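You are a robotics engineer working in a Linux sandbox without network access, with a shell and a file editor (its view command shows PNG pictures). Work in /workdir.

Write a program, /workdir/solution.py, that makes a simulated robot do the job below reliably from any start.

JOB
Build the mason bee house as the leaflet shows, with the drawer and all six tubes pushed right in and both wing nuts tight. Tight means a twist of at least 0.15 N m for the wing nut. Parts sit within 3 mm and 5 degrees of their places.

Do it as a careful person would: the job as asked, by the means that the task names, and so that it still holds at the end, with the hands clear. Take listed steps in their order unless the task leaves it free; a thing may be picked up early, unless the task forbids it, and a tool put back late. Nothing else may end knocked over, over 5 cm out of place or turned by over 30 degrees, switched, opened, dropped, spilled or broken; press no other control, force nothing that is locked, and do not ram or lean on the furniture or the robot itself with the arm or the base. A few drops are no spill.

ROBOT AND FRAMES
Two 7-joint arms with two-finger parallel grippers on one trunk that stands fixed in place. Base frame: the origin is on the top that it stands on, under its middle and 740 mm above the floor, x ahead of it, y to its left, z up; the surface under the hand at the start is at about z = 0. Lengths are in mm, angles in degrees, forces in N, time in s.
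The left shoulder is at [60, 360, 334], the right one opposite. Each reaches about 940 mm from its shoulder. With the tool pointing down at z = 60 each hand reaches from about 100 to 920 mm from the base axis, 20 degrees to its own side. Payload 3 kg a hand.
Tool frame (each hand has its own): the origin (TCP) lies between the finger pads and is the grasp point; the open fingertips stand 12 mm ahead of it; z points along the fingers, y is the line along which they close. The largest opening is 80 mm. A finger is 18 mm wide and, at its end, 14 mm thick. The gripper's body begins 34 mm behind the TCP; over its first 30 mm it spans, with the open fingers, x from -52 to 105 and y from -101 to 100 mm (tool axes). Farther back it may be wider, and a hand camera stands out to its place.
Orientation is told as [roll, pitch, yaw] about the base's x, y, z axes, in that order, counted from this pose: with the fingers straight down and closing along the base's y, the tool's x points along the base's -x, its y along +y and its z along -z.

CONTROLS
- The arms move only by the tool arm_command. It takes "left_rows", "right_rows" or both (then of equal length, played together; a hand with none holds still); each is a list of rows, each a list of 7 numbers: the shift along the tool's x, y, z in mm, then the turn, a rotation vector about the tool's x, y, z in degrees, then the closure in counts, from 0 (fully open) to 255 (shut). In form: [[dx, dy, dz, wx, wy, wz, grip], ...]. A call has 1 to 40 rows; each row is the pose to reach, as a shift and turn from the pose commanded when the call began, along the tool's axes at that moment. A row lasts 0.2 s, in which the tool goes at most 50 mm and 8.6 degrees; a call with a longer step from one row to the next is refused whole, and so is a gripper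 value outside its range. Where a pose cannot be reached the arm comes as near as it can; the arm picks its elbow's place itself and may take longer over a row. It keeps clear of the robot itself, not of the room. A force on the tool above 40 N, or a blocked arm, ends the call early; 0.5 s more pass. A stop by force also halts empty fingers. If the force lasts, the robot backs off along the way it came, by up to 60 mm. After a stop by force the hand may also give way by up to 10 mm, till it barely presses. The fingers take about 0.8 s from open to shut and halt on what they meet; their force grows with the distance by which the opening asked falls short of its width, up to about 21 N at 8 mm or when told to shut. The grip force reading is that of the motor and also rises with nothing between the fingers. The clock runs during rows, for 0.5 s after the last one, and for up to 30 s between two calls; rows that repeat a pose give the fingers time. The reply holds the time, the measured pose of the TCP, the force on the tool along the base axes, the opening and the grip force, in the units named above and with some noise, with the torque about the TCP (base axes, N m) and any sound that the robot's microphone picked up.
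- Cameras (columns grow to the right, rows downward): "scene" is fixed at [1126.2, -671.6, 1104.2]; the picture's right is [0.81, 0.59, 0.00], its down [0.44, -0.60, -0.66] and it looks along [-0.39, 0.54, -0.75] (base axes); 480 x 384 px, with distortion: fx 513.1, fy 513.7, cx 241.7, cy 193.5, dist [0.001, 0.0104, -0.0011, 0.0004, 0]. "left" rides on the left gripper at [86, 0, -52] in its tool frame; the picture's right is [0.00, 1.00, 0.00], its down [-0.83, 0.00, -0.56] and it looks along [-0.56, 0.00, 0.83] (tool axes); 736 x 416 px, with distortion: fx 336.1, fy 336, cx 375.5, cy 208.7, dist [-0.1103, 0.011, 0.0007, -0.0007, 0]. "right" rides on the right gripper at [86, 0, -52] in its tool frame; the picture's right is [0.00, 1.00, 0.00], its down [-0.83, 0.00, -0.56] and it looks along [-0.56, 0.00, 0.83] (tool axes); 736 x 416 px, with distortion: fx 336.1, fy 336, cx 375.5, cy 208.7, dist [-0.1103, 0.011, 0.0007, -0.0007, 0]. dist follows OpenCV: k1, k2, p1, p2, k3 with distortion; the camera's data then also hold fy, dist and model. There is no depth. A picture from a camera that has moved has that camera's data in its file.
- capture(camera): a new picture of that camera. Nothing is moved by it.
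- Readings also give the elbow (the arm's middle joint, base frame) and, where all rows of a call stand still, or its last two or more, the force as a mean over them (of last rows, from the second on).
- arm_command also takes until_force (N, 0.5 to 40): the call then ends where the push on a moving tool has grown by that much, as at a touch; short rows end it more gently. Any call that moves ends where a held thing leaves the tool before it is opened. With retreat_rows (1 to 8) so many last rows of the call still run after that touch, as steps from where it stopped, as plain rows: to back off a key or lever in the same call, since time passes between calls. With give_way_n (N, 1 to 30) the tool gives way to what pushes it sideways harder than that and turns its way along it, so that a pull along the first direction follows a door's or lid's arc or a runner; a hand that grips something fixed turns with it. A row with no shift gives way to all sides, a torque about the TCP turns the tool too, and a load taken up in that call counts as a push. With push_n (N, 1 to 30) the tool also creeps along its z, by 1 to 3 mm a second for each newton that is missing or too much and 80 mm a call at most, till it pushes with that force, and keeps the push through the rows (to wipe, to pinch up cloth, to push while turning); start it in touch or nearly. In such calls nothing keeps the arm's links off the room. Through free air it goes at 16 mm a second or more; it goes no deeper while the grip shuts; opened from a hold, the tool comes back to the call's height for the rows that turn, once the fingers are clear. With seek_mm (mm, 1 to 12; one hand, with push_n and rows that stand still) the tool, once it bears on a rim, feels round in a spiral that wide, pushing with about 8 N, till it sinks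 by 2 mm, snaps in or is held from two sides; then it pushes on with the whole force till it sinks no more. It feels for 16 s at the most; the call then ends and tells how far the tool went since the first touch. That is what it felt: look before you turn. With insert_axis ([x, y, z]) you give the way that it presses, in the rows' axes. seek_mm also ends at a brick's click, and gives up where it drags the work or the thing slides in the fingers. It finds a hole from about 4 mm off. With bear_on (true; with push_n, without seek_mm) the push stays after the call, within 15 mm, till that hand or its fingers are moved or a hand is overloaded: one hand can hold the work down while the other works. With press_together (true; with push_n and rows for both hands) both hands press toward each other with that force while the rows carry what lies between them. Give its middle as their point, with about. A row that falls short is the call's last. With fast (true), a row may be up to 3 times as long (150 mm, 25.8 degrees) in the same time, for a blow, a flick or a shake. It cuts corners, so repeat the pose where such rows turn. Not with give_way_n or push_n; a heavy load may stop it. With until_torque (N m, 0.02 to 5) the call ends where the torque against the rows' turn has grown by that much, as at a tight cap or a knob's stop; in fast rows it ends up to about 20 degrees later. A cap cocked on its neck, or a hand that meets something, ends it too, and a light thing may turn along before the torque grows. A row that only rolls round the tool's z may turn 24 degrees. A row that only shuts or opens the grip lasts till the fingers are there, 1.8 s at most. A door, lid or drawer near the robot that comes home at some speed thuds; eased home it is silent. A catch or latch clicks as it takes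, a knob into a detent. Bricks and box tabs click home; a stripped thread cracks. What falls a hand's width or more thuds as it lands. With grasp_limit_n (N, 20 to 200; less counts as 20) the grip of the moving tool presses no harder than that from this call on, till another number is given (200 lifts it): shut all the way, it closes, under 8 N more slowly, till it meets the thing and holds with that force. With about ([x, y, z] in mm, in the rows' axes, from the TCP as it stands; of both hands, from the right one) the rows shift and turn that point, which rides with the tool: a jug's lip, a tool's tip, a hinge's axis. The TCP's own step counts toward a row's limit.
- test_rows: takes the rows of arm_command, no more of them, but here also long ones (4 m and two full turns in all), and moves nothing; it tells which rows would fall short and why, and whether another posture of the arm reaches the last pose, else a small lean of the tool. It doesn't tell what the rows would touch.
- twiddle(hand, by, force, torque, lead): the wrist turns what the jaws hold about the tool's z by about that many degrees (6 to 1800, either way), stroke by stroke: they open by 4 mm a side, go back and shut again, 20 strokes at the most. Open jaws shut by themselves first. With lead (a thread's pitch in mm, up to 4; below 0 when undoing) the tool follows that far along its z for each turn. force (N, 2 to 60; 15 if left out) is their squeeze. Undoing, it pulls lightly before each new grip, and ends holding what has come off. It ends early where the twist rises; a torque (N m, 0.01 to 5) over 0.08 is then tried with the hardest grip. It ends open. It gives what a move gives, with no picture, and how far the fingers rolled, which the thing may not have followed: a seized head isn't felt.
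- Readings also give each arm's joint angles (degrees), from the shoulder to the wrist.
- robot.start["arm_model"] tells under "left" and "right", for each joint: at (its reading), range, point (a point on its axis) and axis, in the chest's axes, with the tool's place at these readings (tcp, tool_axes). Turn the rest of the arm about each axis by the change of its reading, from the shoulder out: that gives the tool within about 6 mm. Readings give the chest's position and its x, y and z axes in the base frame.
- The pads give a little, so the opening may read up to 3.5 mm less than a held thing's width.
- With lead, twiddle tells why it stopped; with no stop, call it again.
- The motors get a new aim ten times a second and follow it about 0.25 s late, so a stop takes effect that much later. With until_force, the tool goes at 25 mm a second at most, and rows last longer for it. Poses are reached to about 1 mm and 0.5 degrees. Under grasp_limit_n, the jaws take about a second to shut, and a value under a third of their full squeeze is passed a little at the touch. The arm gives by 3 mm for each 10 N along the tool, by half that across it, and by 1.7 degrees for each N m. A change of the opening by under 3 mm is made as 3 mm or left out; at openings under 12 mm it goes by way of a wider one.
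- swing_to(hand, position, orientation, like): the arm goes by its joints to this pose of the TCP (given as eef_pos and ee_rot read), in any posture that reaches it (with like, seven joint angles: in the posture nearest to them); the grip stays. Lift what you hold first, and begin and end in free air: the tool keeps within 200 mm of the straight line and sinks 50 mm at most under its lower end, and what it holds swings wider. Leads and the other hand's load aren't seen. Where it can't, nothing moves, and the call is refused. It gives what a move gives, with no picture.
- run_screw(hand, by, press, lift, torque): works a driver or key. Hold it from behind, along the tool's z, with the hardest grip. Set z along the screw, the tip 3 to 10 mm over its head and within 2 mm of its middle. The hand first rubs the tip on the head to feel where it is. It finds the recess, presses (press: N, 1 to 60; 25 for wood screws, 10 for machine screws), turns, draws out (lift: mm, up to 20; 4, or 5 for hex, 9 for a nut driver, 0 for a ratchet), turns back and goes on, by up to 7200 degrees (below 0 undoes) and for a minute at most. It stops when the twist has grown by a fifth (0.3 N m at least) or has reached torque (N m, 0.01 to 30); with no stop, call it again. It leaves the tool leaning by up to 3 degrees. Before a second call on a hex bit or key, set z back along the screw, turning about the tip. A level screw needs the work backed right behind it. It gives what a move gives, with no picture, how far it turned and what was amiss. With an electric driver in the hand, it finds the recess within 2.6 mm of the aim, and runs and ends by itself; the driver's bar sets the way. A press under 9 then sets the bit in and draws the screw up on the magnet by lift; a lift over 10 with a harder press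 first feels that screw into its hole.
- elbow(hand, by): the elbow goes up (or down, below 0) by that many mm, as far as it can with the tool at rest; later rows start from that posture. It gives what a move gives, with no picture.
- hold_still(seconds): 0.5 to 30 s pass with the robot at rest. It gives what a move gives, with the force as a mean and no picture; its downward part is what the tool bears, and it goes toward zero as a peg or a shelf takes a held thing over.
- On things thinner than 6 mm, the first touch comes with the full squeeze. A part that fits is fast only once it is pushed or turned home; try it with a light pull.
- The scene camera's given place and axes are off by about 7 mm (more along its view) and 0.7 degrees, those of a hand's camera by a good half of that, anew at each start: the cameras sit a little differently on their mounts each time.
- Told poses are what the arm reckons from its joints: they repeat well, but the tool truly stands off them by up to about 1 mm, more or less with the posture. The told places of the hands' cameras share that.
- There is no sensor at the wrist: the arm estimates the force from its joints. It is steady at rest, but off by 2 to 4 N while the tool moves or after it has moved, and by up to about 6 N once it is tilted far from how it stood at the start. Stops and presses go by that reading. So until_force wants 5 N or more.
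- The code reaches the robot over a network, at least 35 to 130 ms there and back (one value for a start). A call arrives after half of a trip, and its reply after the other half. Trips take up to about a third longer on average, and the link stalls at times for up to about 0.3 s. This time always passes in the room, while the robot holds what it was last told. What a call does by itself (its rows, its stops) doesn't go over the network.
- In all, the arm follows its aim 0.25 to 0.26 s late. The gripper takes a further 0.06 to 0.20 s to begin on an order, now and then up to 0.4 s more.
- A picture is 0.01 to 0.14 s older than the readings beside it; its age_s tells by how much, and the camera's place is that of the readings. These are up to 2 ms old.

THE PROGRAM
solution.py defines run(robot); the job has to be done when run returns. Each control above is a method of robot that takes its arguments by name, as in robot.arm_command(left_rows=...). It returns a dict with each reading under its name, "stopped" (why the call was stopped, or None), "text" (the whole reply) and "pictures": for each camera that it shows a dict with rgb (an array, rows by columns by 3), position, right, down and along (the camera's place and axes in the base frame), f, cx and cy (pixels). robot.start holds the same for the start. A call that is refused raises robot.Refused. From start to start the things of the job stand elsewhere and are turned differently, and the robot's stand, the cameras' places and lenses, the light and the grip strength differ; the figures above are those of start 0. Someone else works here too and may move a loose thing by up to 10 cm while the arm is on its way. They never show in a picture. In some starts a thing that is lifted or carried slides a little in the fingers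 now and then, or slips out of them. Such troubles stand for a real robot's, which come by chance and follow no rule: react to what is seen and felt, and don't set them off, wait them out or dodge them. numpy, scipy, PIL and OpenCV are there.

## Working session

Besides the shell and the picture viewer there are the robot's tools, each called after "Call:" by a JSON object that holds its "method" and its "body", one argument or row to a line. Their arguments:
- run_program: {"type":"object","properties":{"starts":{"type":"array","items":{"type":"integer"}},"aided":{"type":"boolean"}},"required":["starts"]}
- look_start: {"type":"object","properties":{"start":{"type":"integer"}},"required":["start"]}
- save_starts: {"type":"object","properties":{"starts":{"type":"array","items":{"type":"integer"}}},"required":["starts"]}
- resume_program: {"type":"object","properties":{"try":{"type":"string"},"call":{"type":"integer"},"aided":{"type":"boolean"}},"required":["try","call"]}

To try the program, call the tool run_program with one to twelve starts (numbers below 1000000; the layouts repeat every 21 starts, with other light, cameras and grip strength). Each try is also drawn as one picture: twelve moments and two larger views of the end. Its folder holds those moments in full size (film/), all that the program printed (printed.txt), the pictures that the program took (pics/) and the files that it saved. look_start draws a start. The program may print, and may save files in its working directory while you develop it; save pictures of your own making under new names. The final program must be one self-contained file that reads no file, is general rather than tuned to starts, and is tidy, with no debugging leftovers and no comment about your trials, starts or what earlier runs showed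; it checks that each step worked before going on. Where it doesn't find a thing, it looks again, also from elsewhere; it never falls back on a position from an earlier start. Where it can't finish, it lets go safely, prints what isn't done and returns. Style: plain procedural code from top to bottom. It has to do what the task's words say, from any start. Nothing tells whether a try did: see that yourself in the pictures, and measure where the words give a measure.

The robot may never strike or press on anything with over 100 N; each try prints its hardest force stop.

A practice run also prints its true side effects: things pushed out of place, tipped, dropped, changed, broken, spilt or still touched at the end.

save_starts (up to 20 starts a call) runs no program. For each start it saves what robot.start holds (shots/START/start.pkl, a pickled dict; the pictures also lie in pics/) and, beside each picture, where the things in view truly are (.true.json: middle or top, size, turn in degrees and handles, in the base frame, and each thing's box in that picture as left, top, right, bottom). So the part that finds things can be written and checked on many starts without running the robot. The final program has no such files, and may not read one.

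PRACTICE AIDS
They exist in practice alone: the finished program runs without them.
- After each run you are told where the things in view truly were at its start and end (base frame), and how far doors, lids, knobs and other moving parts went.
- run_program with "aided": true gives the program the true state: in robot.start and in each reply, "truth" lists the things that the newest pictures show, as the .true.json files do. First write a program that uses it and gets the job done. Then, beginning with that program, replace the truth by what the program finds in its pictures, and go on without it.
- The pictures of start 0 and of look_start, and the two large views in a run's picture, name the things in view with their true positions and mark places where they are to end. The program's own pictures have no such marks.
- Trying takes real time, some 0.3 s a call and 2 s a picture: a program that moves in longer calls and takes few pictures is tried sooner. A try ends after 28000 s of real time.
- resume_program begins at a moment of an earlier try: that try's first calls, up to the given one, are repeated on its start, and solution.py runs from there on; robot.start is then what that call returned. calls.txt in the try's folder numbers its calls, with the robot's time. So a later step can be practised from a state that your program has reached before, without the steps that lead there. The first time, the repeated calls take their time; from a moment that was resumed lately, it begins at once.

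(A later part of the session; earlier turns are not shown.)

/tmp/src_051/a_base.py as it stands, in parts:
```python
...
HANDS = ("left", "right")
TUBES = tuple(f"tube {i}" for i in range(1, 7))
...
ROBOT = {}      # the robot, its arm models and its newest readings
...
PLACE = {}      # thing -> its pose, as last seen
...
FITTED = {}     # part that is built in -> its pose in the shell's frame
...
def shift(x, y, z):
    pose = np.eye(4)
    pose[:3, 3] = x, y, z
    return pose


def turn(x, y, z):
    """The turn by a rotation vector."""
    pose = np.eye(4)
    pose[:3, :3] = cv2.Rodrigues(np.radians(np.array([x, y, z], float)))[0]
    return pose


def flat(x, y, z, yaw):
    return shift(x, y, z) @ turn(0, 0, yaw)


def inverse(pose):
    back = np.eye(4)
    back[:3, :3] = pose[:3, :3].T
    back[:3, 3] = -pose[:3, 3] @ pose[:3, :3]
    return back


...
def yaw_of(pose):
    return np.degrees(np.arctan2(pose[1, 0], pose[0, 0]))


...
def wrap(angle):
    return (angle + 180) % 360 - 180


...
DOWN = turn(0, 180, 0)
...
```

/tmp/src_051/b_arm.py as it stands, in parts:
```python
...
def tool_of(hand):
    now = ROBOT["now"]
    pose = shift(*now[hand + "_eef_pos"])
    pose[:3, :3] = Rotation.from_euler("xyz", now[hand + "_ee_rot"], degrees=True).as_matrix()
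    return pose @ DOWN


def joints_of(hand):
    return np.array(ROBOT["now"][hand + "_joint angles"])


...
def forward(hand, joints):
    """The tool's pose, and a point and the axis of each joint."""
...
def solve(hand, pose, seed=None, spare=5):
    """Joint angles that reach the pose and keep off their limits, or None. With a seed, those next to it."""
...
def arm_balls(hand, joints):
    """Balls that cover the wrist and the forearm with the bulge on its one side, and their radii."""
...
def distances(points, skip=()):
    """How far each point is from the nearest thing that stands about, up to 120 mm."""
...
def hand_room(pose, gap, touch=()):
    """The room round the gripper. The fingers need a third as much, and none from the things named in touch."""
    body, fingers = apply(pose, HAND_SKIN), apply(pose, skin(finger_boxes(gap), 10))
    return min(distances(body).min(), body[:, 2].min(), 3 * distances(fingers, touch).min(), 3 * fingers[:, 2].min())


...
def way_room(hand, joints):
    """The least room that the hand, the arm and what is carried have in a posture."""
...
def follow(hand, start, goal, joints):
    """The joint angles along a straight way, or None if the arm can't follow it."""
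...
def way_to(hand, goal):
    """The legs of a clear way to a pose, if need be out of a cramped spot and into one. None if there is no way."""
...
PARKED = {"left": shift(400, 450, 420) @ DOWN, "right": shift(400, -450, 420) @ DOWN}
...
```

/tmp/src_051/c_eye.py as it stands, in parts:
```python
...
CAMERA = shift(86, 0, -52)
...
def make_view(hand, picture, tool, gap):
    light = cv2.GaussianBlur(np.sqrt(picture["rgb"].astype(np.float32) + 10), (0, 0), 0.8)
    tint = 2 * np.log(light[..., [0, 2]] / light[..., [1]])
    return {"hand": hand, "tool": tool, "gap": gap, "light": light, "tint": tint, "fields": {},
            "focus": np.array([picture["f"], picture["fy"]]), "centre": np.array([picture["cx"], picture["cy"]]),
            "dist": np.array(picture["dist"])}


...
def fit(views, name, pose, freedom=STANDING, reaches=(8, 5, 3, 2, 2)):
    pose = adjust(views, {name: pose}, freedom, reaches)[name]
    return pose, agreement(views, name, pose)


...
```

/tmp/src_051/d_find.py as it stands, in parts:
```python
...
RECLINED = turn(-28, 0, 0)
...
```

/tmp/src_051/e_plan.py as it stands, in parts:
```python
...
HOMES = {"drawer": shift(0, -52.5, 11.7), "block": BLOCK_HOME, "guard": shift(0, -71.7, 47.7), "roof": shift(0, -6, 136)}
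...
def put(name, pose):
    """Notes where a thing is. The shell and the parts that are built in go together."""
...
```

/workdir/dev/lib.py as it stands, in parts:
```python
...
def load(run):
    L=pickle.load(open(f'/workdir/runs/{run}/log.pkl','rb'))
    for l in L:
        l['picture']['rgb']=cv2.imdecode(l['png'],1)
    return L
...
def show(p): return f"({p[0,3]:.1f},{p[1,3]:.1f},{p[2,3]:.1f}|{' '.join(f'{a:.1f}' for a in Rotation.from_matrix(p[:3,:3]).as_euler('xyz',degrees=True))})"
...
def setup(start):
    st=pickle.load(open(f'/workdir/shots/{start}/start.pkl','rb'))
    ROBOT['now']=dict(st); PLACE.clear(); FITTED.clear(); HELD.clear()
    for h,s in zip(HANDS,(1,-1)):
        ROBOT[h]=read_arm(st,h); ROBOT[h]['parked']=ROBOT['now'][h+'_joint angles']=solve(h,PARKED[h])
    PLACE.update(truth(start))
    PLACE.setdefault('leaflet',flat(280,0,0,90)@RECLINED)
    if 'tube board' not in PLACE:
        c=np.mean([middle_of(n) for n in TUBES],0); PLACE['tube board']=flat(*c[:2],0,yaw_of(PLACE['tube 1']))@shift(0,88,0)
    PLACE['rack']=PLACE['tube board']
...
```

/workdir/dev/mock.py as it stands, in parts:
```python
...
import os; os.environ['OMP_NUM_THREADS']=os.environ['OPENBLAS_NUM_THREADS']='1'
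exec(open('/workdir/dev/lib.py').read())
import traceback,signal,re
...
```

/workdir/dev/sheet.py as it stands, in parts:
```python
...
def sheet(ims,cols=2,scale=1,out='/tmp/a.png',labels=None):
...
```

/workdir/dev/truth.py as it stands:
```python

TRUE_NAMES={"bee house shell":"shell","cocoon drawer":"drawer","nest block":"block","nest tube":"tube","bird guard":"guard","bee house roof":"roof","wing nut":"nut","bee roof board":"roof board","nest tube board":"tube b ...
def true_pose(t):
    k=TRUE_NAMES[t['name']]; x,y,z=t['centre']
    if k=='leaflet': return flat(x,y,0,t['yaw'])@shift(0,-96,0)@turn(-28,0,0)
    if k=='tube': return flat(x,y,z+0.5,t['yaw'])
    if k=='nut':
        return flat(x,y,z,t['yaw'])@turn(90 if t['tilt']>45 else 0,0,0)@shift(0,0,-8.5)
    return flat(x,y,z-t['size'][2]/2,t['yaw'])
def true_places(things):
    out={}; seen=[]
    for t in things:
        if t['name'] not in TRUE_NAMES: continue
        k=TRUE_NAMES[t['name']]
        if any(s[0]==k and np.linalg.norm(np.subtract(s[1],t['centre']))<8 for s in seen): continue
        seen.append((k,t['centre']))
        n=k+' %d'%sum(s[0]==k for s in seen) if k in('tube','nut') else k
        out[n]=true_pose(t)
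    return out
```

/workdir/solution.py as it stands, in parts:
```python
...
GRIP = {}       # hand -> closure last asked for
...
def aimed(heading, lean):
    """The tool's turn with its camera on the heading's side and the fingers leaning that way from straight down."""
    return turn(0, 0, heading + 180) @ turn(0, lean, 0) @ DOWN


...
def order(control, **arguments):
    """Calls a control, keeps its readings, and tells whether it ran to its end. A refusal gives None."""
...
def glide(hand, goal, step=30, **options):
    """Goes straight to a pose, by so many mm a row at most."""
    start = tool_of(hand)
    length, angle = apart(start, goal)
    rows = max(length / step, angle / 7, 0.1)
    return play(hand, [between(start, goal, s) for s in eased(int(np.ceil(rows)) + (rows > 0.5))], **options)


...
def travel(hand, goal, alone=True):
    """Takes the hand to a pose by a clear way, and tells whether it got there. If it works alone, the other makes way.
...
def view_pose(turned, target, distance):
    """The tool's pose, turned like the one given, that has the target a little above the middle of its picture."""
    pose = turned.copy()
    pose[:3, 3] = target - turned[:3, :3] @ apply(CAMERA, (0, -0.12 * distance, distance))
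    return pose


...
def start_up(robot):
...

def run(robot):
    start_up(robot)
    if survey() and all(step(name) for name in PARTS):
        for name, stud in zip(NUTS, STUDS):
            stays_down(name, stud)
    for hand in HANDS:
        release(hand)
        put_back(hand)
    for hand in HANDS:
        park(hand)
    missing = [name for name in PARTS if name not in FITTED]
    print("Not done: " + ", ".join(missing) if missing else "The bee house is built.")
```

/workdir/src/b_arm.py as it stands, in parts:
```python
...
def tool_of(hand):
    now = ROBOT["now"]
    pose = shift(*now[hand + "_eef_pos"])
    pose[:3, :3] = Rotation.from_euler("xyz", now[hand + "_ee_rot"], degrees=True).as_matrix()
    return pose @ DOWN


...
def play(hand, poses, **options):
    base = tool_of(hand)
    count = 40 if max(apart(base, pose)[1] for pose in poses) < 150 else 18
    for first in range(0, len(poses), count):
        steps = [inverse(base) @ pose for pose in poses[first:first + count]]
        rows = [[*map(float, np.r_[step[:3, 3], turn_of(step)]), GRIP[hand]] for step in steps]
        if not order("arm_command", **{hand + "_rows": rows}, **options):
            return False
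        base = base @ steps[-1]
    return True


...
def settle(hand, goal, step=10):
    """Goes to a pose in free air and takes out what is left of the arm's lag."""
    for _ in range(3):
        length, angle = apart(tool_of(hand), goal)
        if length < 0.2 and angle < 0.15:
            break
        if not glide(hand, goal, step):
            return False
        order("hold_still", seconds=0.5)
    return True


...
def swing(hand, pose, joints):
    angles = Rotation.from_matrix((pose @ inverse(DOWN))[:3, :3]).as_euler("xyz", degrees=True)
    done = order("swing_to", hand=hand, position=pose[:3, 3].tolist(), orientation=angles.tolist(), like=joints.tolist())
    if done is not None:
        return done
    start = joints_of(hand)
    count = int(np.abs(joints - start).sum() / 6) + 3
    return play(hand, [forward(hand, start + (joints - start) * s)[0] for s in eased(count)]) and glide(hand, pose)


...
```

View /workdir/runs/051_start216/film.png

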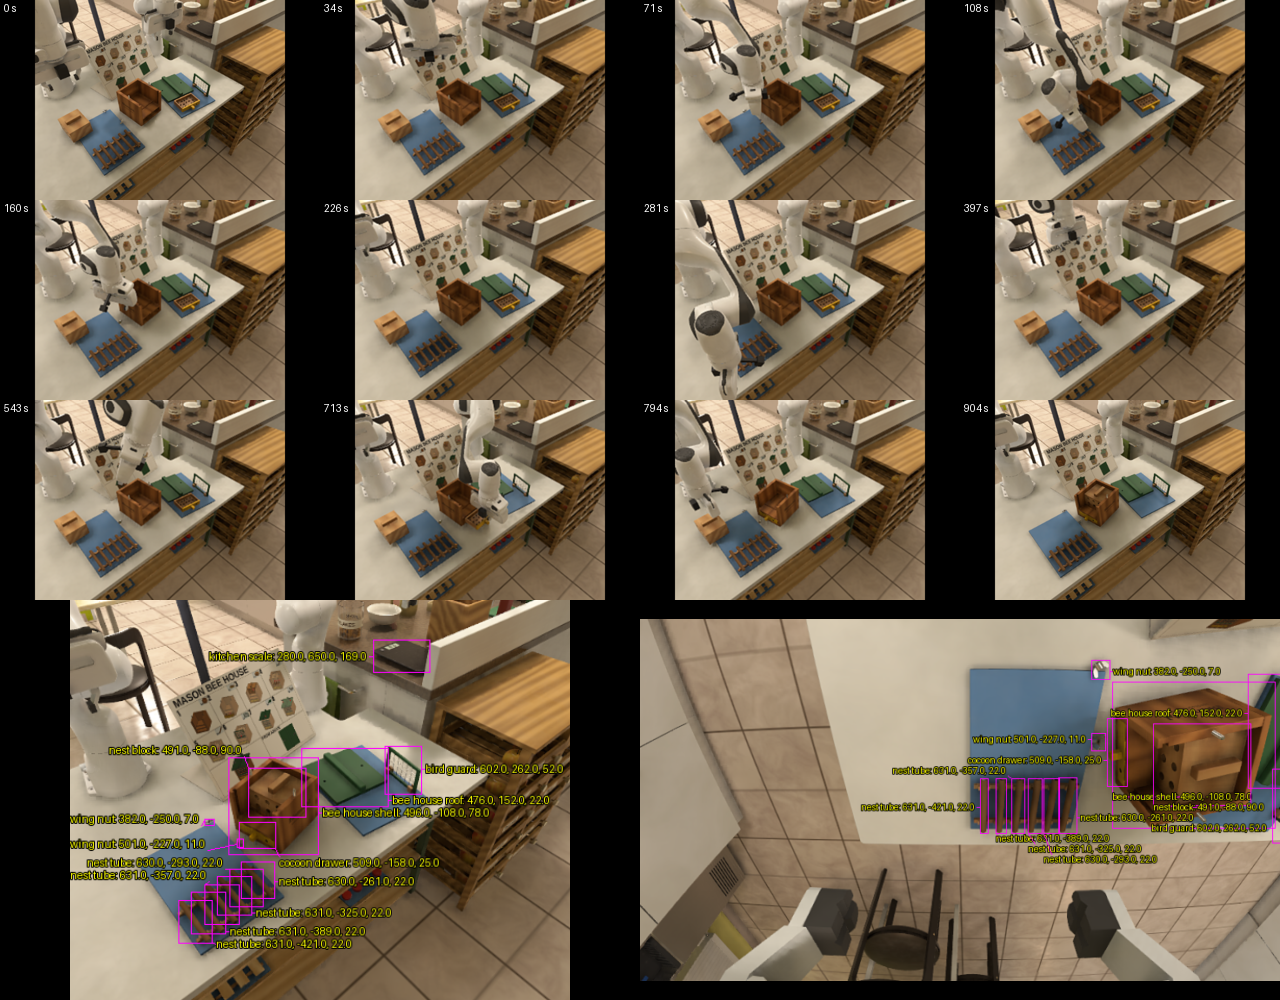

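View /workdir/runs/051_start220/film.png

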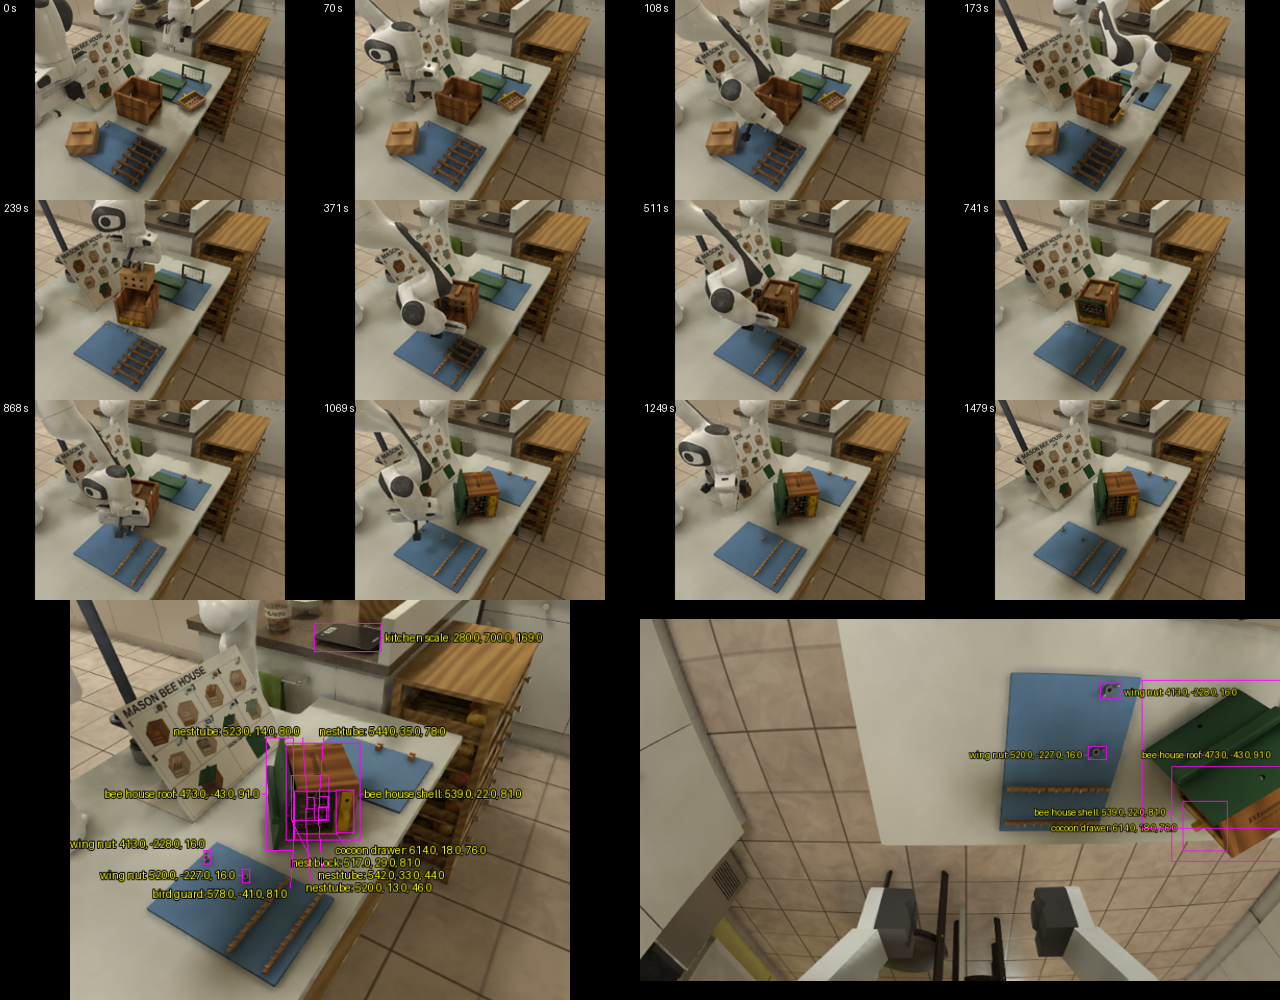

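```bash
cd /workdir && awk '$2>860 && $2<1075 {print $1,$2,$4}' runs/051_start220/calls.txt | tr '\n' ';' | sed 's/arm_command/a/g; s/hold_still/h/g; s/swing_to/S/g; s/capture/CAP/g'; echo; ls runs/051_start220/pics/*.png | tail -75 | xargs -n1 basename | tr '\n' ' '; python -c "
import json;d=json.load(open('/workdir/runs/051_start220/pics/006_left.json'));print(d)"; cat dev/sheet.py; tail -3 runs/051_start220/calls.txt; cat runs/051_start220/printed.txt
```

```text
598 861.9 a;599 864.0 a;600 865.1 h;601 865.2 CAP;602 867.2 a;603 868.3 h;604 869.1 a;605 870.2 h;606 871.0 a;607 872.1 h;608 874.3 a;609 875.6 a;610 876.8 a;611 878.2 a;612 879.6 a;613 881.0 a;614 882.6 a;615 883.7 h;616 883.8 CAP;617 889.4 S;618 890.5 h;619 890.6 CAP;620 892.8 a;621 896.5 a;622 899.0 S;623 900.1 h;624 900.1 CAP;625 901.6 a;626 902.7 h;627 903.5 a;628 904.6 h;629 905.4 a;630 906.5 h;631 908.7 a;632 909.7 a;633 911.3 a;634 913.3 a;635 914.9 a;636 917.2 a;637 918.3 h;638 918.4 CAP;639 922.4 S;640 923.5 h;641 923.6 CAP;642 926.3 a;643 927.4 h;644 927.5 CAP;645 930.7 a;646 934.5 a;647 935.5 h;648 935.7 CAP;649 937.6 a;650 941.3 a;651 943.8 S;652 944.9 h;653 945.0 CAP;654 946.5 a;655 947.7 h;656 948.5 a;657 949.6 h;658 950.4 a;659 951.5 h;660 953.7 a;661 954.7 a;662 956.3 a;663 957.4 h;664 957.5 CAP;665 959.9 a;666 961.9 S;667 962.8 a;668 963.9 h;669 964.0 CAP;670 965.4 a;671 966.6 a;672 967.7 h;673 968.5 a;674 969.6 h;675 970.4 a;676 971.5 h;677 972.6 h;678 972.7 CAP;679 973.5 a;680 974.6 h;681 975.4 a;682 976.5 h;683 977.3 a;684 978.4 h;685 980.8 a;686 981.9 h;687 982.0 CAP;688 983.5 a;689 984.9 a;690 986.5 a;691 987.6 h;692 987.7 CAP;693 989.2 a;694 991.7 S;695 993.7 S;696 994.9 a;697 996.0 h;698 996.1 CAP;699 998.8 a;700 1000.0 h;701 1000.1 CAP;702 1004.8 a;703 1007.3 S;704 1010.5 S;705 1011.9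 a;706 1013.0 h;707 1013.1 CAP;708 1015.1 a;709 1016.4 a;710 1017.3 a;711 1018.1 a;712 1019.8 a;713 1022.8 S;714 1025.1 S;715 1026.3 a;716 1027.4 h;717 1027.5 CAP;718 1030.2 a;719 1031.3 h;720 1031.4 CAP;721 1038.1 a;722 1040.1 a;723 1043.1 S;724 1044.3 a;725 1045.5 a;726 1046.6 h;727 1046.7 CAP;728 1048.7 a;729 1049.8 h;730 1050.7 a;731 1051.7 h;732 1052.6 a;733 1053.7 h;734 1056.1 a;735 1057.3 a;736 1058.7 a;737 1060.7 a;738 1062.5 a;739 1063.5 a;740 1065.1 a;741 1066.2 h;742 1066.3 CAP;743 1068.7 a;744 1072.1 a;
450_right.png 459_right.png 464_right.png 469_right.png 475_right.png 486_right.png 491_right.png 501_right.png 510_right.png 515_right.png 520_right.png 525_right.png 531_left.png 542_left.png 548_left.png 557_left.png 566_left.png 573_right.png 585_right.png 603_right.png 608_right.png 611_right.png 615_right.png 618_right.png 621_right.png 626_right.png 629_right.png 635_right.png 648_right.png 652_right.png 668_right.png 671_right.png 676_left.png 691_left.png 694_left.png 697_left.png 701_right.png 706_left.png 717_left.png 723_left.png 732_left.png 741_left.png 746_left.png 752_right.png 755_right.png 761_left.png 772_right.png 775_right.png 782_right.png 797_right.png 804_right.png 817_right.png 827_right.png 830_right.png 835_right.png 848_right.png 858_right.png 861_right.png 865_right.png 879_right.png 889_right.png 892_right.png 896_right.png 910_right.png 920_right.png 923_right.png 927_right.png 940_right.png 951_right.png 954_right.png 958_right.png 971_right.png 981_right.png 984_right.png 989_right.png {'position': [469.5, 229.9, 440.4], 'right': [0.0016, 1.0, 0.0002], 'down': [0.983, -0.0015, 0.1839], 'along': [0.1839, -0.0001, -0.983], 'f': 336.1, 'cx': 375.5, 'cy': 208.7, 'fy': 336.0, 'dist': [-0.1103, 0.011, 0.0007, -0.0007, 0], 'model': 'radial',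 'age_s': 0.03}
import sys,pickle,numpy as np
from PIL import Image,ImageDraw
def sheet(ims,cols=2,scale=1,out='/tmp/a.png',labels=None):
    ims=[Image.fromarray(np.asarray(i)) if not isinstance(i,Image.Image) else i for i in ims]
    w=int(max(i.size[0] for i in ims)*scale);h=int(max(i.size[1] for i in ims)*scale)
    W=Image.new('RGB',(w*cols,h*((len(ims)+cols-1)//cols)))
    for k,i in enumerate(ims):
        i=i.resize((int(i.size[0]*scale),int(i.size[1]*scale)),Image.LANCZOS)
        ImageDraw.Draw(i).text((3,3),str(labels[k] if labels else k),fill=(255,255,0))
        W.paste(i,((k%cols)*w,(k//cols)*h))
    W.save(out)
976 1475.0 s arm_command
977 1476.8 s arm_command
978 1479.0 s swing_to
Not done: nut 1, nut 2
```

```bash
cd /workdir && cat > dev/pics.py <<'E'
import sys,glob,json,os
sys.path.insert(0,'/workdir/dev')
from sheet import sheet
from PIL import Image
run,a,b=sys.argv[1],int(sys.argv[2]),int(sys.argv[3]); scale=float(sys.argv[4]) if len(sys.argv)>4 else 0.5
caps=[l.split() for l in open(f'/workdir/runs/{run}/calls.txt') if 'capture' in l]
fs=[f for f in sorted(glob.glob(f'/workdir/runs/{run}/pics/*.png'),key=lambda f:int(os.path.basename(f).split('_')[0])) if not os.path.basename(f).startswith('000')]
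assert len(fs)==len(caps),(len(fs),len(caps))
sel=[(c,f) for c,f in zip(caps,fs) if a<=int(c[0])<=b]
for c,f in sel: print(c[0],c[1],os.path.basename(f),json.load(open(f[:-3]+'json'))['position'])
sheet([Image.open(f) for c,f in sel],cols=int(2/scale+0.01),scale=scale,labels=[c[0] for c,f in sel])
E
python dev/pics.py 051_start220 636 760
```

```text
638 918.4 691_left.png [308.0, 185.4, 370.1]
641 923.6 694_left.png [572.2, 338.1, 369.8]
644 927.5 697_left.png [395.2, 337.4, 370.4]
648 935.7 701_right.png [532.2, -233.0, 268.2]
653 945.0 706_left.png [397.1, 185.5, 139.1]
664 957.5 717_left.png [397.3, 186.3, 115.3]
669 964.0 723_left.png [462.3, 24.4, 271.2]
678 972.7 732_left.png [462.0, 24.7, 237.2]
687 982.0 741_left.png [462.4, 24.6, 224.8]
692 987.7 746_left.png [462.7, 24.7, 256.5]
698 996.1 752_right.png [272.2, -183.8, 178.2]
701 1000.1 755_right.png [316.0, -260.0, 177.5]
707 1013.1 761_left.png [276.4, -191.6, 115.8]
717 1027.5 772_right.png [272.0, -183.9, 177.9]
720 1031.4 775_right.png [315.8, -258.9, 177.9]
727 1046.7 782_right.png [373.6, -282.2, 87.2]
742 1066.3 797_right.png [473.6, -306.3, 84.9]
748 1078.3 804_right.png [343.6, -277.9, 126.8]
```

View /tmp/a.png

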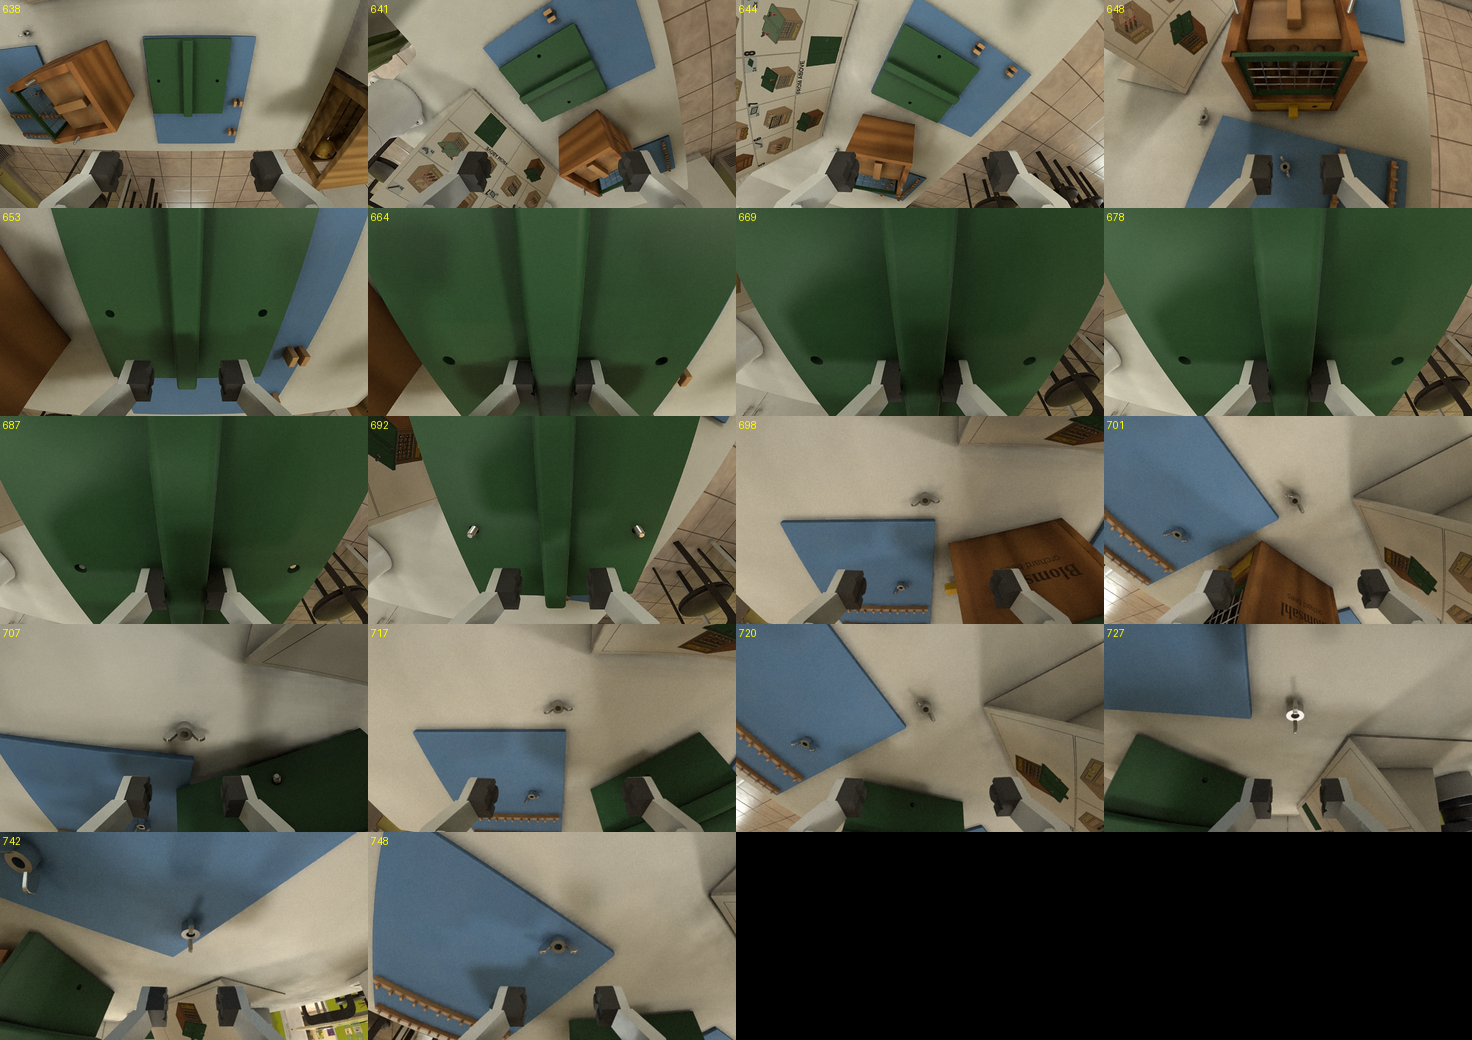

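```bash
cd /workdir && cat >> dev/lib.py <<'E'
def pic_view(run,file,gap=80):
    """a view from a tidy run's pics"""
    d=json.load(open(f'/workdir/runs/{run}/pics/{file}.json')); d['rgb']=cv2.imread(f'/workdir/runs/{run}/pics/{file}.png')[:,:,::-1].copy()
    cam=shift(*d['position']); cam[:3,:3]=Rotation.from_matrix(np.array([d['right'],d['down'],d['along']]).T).as_matrix()
    v=make_view(file.split('_')[1],d,cam@inverse(CAMERA),gap); v['rgb']=d['rgb']; return v
E
cat > /tmp/t220.py <<'E'
exec(open('/workdir/dev/lib.py').read())
R='051_start220'
setup(10)
for f in ('746_left','752_right','755_right','761_left'): print(f,show(pic_view(R,f)['tool']))
v=pic_view(R,'746_left',40)
for n in ('drawer','block',*TUBES,'guard','roof'): PLACE.pop(n,None)
roof=flat(*v['tool'][:2,3],136,yaw_of(v['tool'])+90)
PLACE.pop('shell')
roof,s=fit([v],'roof',roof); print(show(roof),s)
if abs(wrap(yaw_of(roof)-42))>90: roof=roof@turn(0,0,180)
FITTED.update(HOMES); put('roof',roof); print('shell',show(PLACE['shell']),'leaflet',show(PLACE['leaflet']))
PLACE['leaflet']=flat(262,57,0,92)@RECLINED
goal=pic_view(R,'761_left')['tool']
ROBOT['now']['left_finger_gap']=30
import scipy.spatial.transform as T
def setpose(h,p,q):
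    ROBOT['now'][h+'_eef_pos']=p[:3,3].tolist(); ROBOT['now'][h+'_ee_rot']=Rotation.from_matrix((p@inverse(DOWN))[:3,:3]).as_euler('xyz',degrees=True).tolist(); ROBOT['now'][h+'_joint angles']=q
for h in HANDS: setpose(h,PARKED[h],ROBOT[h]['parked'])
print(np.round(solve('left',goal,spare=2)))
legs=way_to('left',goal)
q=joints_of('left'); p0=tool_of('left')
for pose,j in legs:
    print('leg',show(pose),None if j is None else np.round(j))
    stops=follow('left',p0,pose,q) if j is None else np.linspace(q,j,15)
    for s in stops:
        b,r=arm_balls('left',s); d=distances(b,('leaflet',))-r
        print('   ',np.round(s),show(forward('left',s)[0]),'room %.0f hand %.0f arm %.0f ball %d'%(way_room('left',s),hand_room(forward('left',s)[0],30),d.min(),d.argmin()))
    q,p0=stops[-1],pose
E
python /tmp/t220.py; ls shots | tr '\n' ' '; sed -n 700,716p runs/051_start220/calls.txt
```

```text
746_left (484.6,-58.1,203.9|-180.0 -0.4 104.8)
752_right (358.2,-183.2,126.2|179.5 0.0 -179.9)
755_right (359.4,-185.8,125.4|-179.6 -0.0 -120.1)
761_left (362.6,-181.1,65.3|-179.4 1.0 -172.7)
(483.9,-55.5,137.0|0.0 -0.3 -164.9) 0.79104793
shell (481.7,-49.9,1.0|-0.0 0.3 15.1) leaflet (294.9,58.4,0.0|-28.0 0.0 92.0)
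[ 59.  35.   2. 112.  -3.  32.  70.]
leg (362.6,-181.1,180.0|-179.4 1.0 -172.7) [ 59.  22.   2. 112.  -2.  45.  70.]
    [-17. -38.   2. 141.   1.  77. -16.] (400.0,450.0,420.0|-180.0 -0.0 180.0) room 57 hand 120 arm 42 ball 4
    [-12. -34.   2. 139.   1.  75. -10.] (429.1,421.9,413.7|179.9 0.0 -179.4) room 57 hand 120 arm 42 ball 4
    [ -6. -29.   2. 137.   1.  72.  -4.] (455.7,388.9,405.6|179.7 0.1 -178.9) room 57 hand 120 arm 42 ball 4
    [ -1. -25.   2. 135.   0.  70.   2.] (479.1,351.5,395.8|179.6 0.2 -178.3) room 57 hand 120 arm 42 ball 4
    [  5. -21.   2. 133.   0.  68.   9.] (498.4,309.8,384.4|179.6 0.3 -177.8) room 57 hand 120 arm 42 ball 4
    [ 10. -16.   2. 131.  -0.  65.  15.] (513.1,264.4,371.1|179.5 0.5 -177.3) room 57 hand 120 arm 42 ball 4
    [ 16. -12.   2. 129.  -0.  63.  21.] (522.4,215.9,356.2|179.5 0.6 -176.7) room 57 hand 120 arm 42 ball 4
    [ 21.  -8.   2. 127.  -1.  61.  27.] (525.7,165.1,339.6|179.6 0.7 -176.2) room 57 hand 120 arm 42 ball 4
    [ 26.  -4.   2. 124.  -1.  58.  33.] (522.7,112.7,321.3|179.7 0.8 -175.7) room 57 hand 120 arm 42 ball 4
    [ 32.   1.   2. 122.  -1.  56.  39.] (513.0,59.6,301.4|179.8 0.9 -175.2) room 57 hand 120 arm 42 ball 4
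    [ 37.   5.   2. 120.  -1.  54.  45.] (496.3,6.9,280.0|179.9 1.0 -174.7) room 57 hand 120 arm 42 ball 4
    [ 43.   9.   2. 118.  -1.  52.  51.] (472.8,-44.6,257.0|-179.9 1.1 -174.2) room 57 hand 120 arm 42 ball 4
    [ 48.  14.   2. 116.  -2.  49.  57.] (442.4,-93.7,232.7|-179.7 1.1 -173.7) room 57 hand 104 arm 42 ball 4
    [ 54.  18.   2. 114.  -2.  47.  64.] (405.5,-139.4,207.0|-179.6 1.1 -173.2) room 57 hand 84 arm 42 ball 4
    [ 59.  22.   2. 112.  -2.  45.  70.] (362.5,-180.9,180.0|-179.4 1.0 -172.7) room 57 hand 71 arm 42 ball 4
leg (362.6,-181.1,65.3|-179.4 1.0 -172.7) None
    [ 59.  22.   2. 112.  -2.  45.  70.] (362.5,-180.9,180.0|-179.4 1.0 -172.7) room 57 hand 71 arm 42 ball 4
    [ 59.  24.   2. 112.  -2.  43.  70.] (362.5,-180.9,165.7|-179.4 1.0 -172.7) room 57 hand 58 arm 42 ball 4
    [ 59.  25.   2. 113.  -2.  41.  70.] (362.5,-180.9,151.3|-179.4 1.0 -172.7) room 46 hand 46 arm 42 ball 4
    [ 59.  27.   2. 113.  -2.  40.  70.] (362.5,-180.9,137.0|-179.4 1.0 -172.7) room 34 hand 34 arm 42 ball 4
    [ 59.  28.   2. 113.  -3.  38.  70.] (362.5,-180.9,122.7|-179.4 1.0 -172.7) room 20 hand 20 arm 42 ball 4
    [ 59.  30.   2. 113.  -3.  37.  70.] (362.5,-180.9,108.3|-179.4 1.0 -172.7) room 7 hand 7 arm 42 ball 4
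    [ 59.  31.   2. 112.  -3.  35.  70.] (362.5,-180.9,94.0|-179.4 1.0 -172.7) room 4 hand 4 arm 42 ball 4
    [ 59.  33.   2. 112.  -3.  34.  70.] (362.5,-180.9,79.6|-179.4 1.0 -172.7) room 4 hand 4 arm 42 ball 4
    [ 59.  35.   2. 112.  -3.  32.  70.] (362.5,-180.9,65.3|-179.4 1.0 -172.7) room 4 hand 4 arm 35 ball 0
0 1 10 11 12 13 14 15 16 17 18 19 2 20 21 22 23 3 39 4 5 6 60 7 8 9 700 1000.0 s hold_still
701 1000.1 s capture
702 1004.8 s arm_command
703 1007.3 s swing_to
704 1010.5 s swing_to
705 1011.9 s arm_command
706 1013.0 s hold_still
707 1013.1 s capture
708 1015.1 s arm_command
709 1016.4 s arm_command
710 1017.3 s arm_command
711 1018.1 s arm_command
712 1019.8 s arm_command
713 1022.8 s swing_to
714 1025.1 s swing_to
715 1026.3 s arm_command
716 1027.4 s hold_still
```

```bash
cd /workdir && cp solution.py /tmp/solution_051.py && cat > dev/probe.py <<'E'


def run(robot):
    start_up(robot)
    r = robot.start
    GRIP["left"] = int(round(255 * (1 - 30 / 80)))
    print(r["text"][:900])
    start = tool_of("left")
    robot.capture(camera="scene"); robot.capture(camera="left")
    goal = start.copy(); goal[2, 3] = 65.3
    ok = glide("left", goal, 4, until_force=6)
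    n = ROBOT["now"]
    print(ok, n["left_eef_pos"], n["left_ee_rot"], n["left_ft_force"], n["left_wrist_torque"], n["left_joint angles"], n["stopped"])
    order("hold_still", seconds=1)
    n = ROBOT["now"]
    print(n["left_eef_pos"], n["left_ft_force"], n["left_wrist_torque"])
    robot.capture(camera="scene"); robot.capture(camera="left")
    GRIP["right"] = 0
    pose = view_pose(aimed(-70, 70), np.array([410, -170, 150]), 260)
    print(travel("right", pose, alone=False))
    robot.capture(camera="right")
E
sed 's/^def run(robot):/def run0(robot):/' /tmp/solution_051.py > solution.py; cat dev/probe.py >> solution.py
```

```text
(no output)
```

Call:
{"method": "resume_program", "body": {
  "try": "051_start220",
  "call": 704
}}

```text
start 220: the program ran to its end; ended at 1014 s after 7 calls; force stops 0; side effects: none; picture: runs/052_start220/film.png
truly, at the start (base frame, mm): bee house shell middle [478.0, -36.0, 78.0], turned 93.0 degrees; cocoon drawer middle [665.0, 136.0, 21.0], turned -109.0 degrees; nest block middle [399.0, -319.0, 50.0], turned -56.0 degrees; nest tube middle [633.0, -355.0, 22.0], turned 90.0 degrees; nest tube middle [633.0, -323.0, 22.0], turned 90.0 degrees; nest tube middle [633.0, -291.0, 22.0], turned 90.0 degrees; nest tube middle [633.0, -259.0, 22.0], turned 90.0 degrees; nest tube middle [633.0, -227.0, 22.0], turned 90.0 degrees; nest tube middle [633.0, -195.0, 22.0], turned 90.0 degrees; bird guard middle [595.0, 310.0, 52.0], turned 180.0 degrees; bee house roof middle [484.0, 185.0, 22.0], turned 90.0 degrees; wing nut middle [550.0, -142.0, 7.0], turned 7.0 degrees; wing nut middle [406.0, -196.0, 15.0], turned -39.0 degrees; bee roof board middle [545.0, 210.0, 13.0], turned 90.0 degrees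; nest tube board middle [545.0, -275.0, 11.0], turned 90.0 degrees; bee house leaflet middle [199.0, 55.0, 133.0], turned 92.0 degrees
truly, at the end (base frame, mm): bee house shell middle [499.0, -48.0, 78.0], turned 26.0 degrees; cocoon drawer middle [521.0, -96.0, 25.0], turned 26.0 degrees; nest block middle [489.0, -30.0, 90.0], turned 26.0 degrees; nest tube middle [465.0, -58.0, 65.0], turned 26.0 degrees; nest tube middle [496.0, -43.0, 65.0], turned 26.0 degrees; nest tube middle [527.0, -28.0, 65.0], turned 26.0 degrees; bird guard middle [531.0, -112.0, 92.0], turned -154.0 degrees; bee house roof middle [503.0, -54.0, 150.0], turned 26.0 degrees; wing nut middle [516.0, -224.0, 16.0], turned 127.0 degrees; wing nut middle [360.0, -184.0, 8.0], turned -81.0 degrees; nest tube board middle [545.0, -276.0, 11.0], turned 90.0 degrees; bee house leaflet middle [199.0, 55.0, 133.0], turned 92.0 degrees
time_s: 1010.5
left_eef_pos: [357.7, -189.4, 139.0]
left_ee_rot: [0.4, -0.5, 7.8]
left_ft_force: [-6.3, -4.5, 18.0]
left_wrist_torque: [0.72, -0.08, 0.12]
left_finger_gap: 42.5
left_grip_force: 0.0
left_joint angles: [60.5, 27.5, 1.3, 110.4, -1.8, 42.3, 70.8]
left_elbow: [166.0, 168.1, 576.2]
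right_eef_pos: [399.4, -449.8, 420.1]
right_ee_rot: [0.1, -0.1, 0.1]
right_ft_force: [1.9, 0.9, 0.1]
right_wrist_torque: [-0.02, 0.34, -0.01]
right_finger_gap: 79.6
right_grip_force: 0.1
right_joint angles: [-15.7, -38.0, 0.6, 141.1, 0.6, 76.8, -15.4]
right_elbow: [-65.0, -323.8, 634.0]
chest position: [-0.1, 0.0, 334.1]
chest axes: [[1.0, -0.0001, 0.0002], [0.0001, 1.0, -0.0001], [-0.0002, 0.0001, 1.0]]
False [356.0, -189.2, 131.9] [0.3, -0.2, 7.4] [-1.0, -3.2, 0.9] [0.34, -0.07, 0.0] [60.2, 28.1, 1.6, 110.7, -1.6, 41.4, 70.2] stopped in row 4 (left hand): the force on the tool changed by as much as was asked; the commanded pose now lies on the row's line, as far along as the tool got
[356.8, -188.8, 132.4] [-1.0, -2.9, 0.9] [0.3, -0.07, 0.01]
False
```

```bash
cd /workdir && cp /tmp/solution_051.py solution.py; ls runs/052_start220/pics
```

```text
760_scene.json
760_scene.png
761_left.json
761_left.png
764_scene.json
764_scene.png
765_left.json
765_left.png
766_right.json
766_right.png
```

```bash
cd /workdir && cmp solution.py /tmp/solution_051.py && python dev/pics.py 051_start216 30 135 0.4 | cut -d' ' -f1,3- | tr '\n' ';' && cp /tmp/a.png /tmp/a1.png; echo; python dev/pics.py 051_start216 336 545 0.4 | cut -d' ' -f1,3- | tr '\n' ';'
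```

```text
34 044_right.png [468.3, -305.1, 186.1];40 051_right.png [293.9, -248.7, 177.5];45 058_right.png [426.0, -324.6, 177.6];49 063_right.png [485.0, -321.4, 93.6];66 083_right.png [535.0, -343.3, 92.1];70 088_right.png [549.0, -325.8, 185.9];75 094_right.png [461.2, -172.2, 185.2];79 099_right.png [328.6, -248.3, 346.7];82 102_right.png [593.8, -402.1, 347.6];85 106_right.png [417.0, -96.1, 347.6];90 112_right.png [544.4, -303.3, 177.2];93 115_right.png [422.3, -362.5, 177.7];97 120_right.png [567.6, -313.2, 177.3];102 125_right.png [479.0, -313.4, 178.2];108 132_right.png [486.7, -388.1, 185.7];111 136_right.png [619.8, -465.6, 185.1];116 142_left.png [470.3, 229.7, 440.5];119 145_left.png [480.0, 200.4, 440.6];123 150_left.png [480.1, 168.6, 439.7];126 153_left.png [379.4, 330.1, 439.9];129 156_left.png [419.3, 59.7, 440.0];132 159_left.png [559.9, 260.0, 440.3];
340 384_right.png [546.3, -302.2, 177.7];343 387_right.png [425.0, -362.1, 178.4];347 391_right.png [659.4, -471.2, 177.5];350 394_right.png [791.4, -394.0, 177.1];355 400_left.png [352.4, 159.6, 192.7];362 407_left.png [357.1, 184.3, 192.8];370 415_right.png [394.9, -429.8, 178.2];373 419_right.png [306.5, -428.3, 176.8];377 423_right.png [696.1, -467.3, 176.6];380 426_right.png [829.7, -392.3, 178.2];385 431_left.png [330.2, 169.3, 192.3];393 440_right.png [803.7, -444.0, 177.8];396 443_right.png [716.4, -444.1, 177.3];401 448_left.png [517.3, 287.3, 178.3];404 451_left.png [649.6, 363.7, 178.0];409 457_right.png [486.1, -433.5, 184.7];412 460_right.png [618.8, -356.5, 184.9];417 465_left.png [677.1, 221.2, 140.6];428 476_left.png [677.6, 221.7, 114.0];433 482_left.png [656.7, 29.1, 111.6];442 491_left.png [645.3, 27.5, 88.1];451 500_left.png [632.5, 26.9, 90.2];456 505_left.png [590.8, 20.5, 134.0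];463 513_right.png [571.5, -88.7, 120.1];469 519_right.png [433.4, -194.6, 224.3];484 534_right.png [391.4, -57.5, 214.6];488 539_right.png [405.5, -326.5, 194.2];499 550_right.png [403.2, -342.3, 168.3];504 555_right.png [468.0, -5.0, 304.7];513 564_right.png [467.6, -5.5, 270.6];522 573_right.png [468.0, -5.3, 257.5];528 580_right.png [544.0, -290.0, 268.2];532 584_right.png [647.8, -408.1, 171.1];536 588_right.png [456.6, -388.4, 369.3];539 591_right.png [720.1, -541.7, 370.6];542 594_right.png [544.3, -236.5, 368.9];
```

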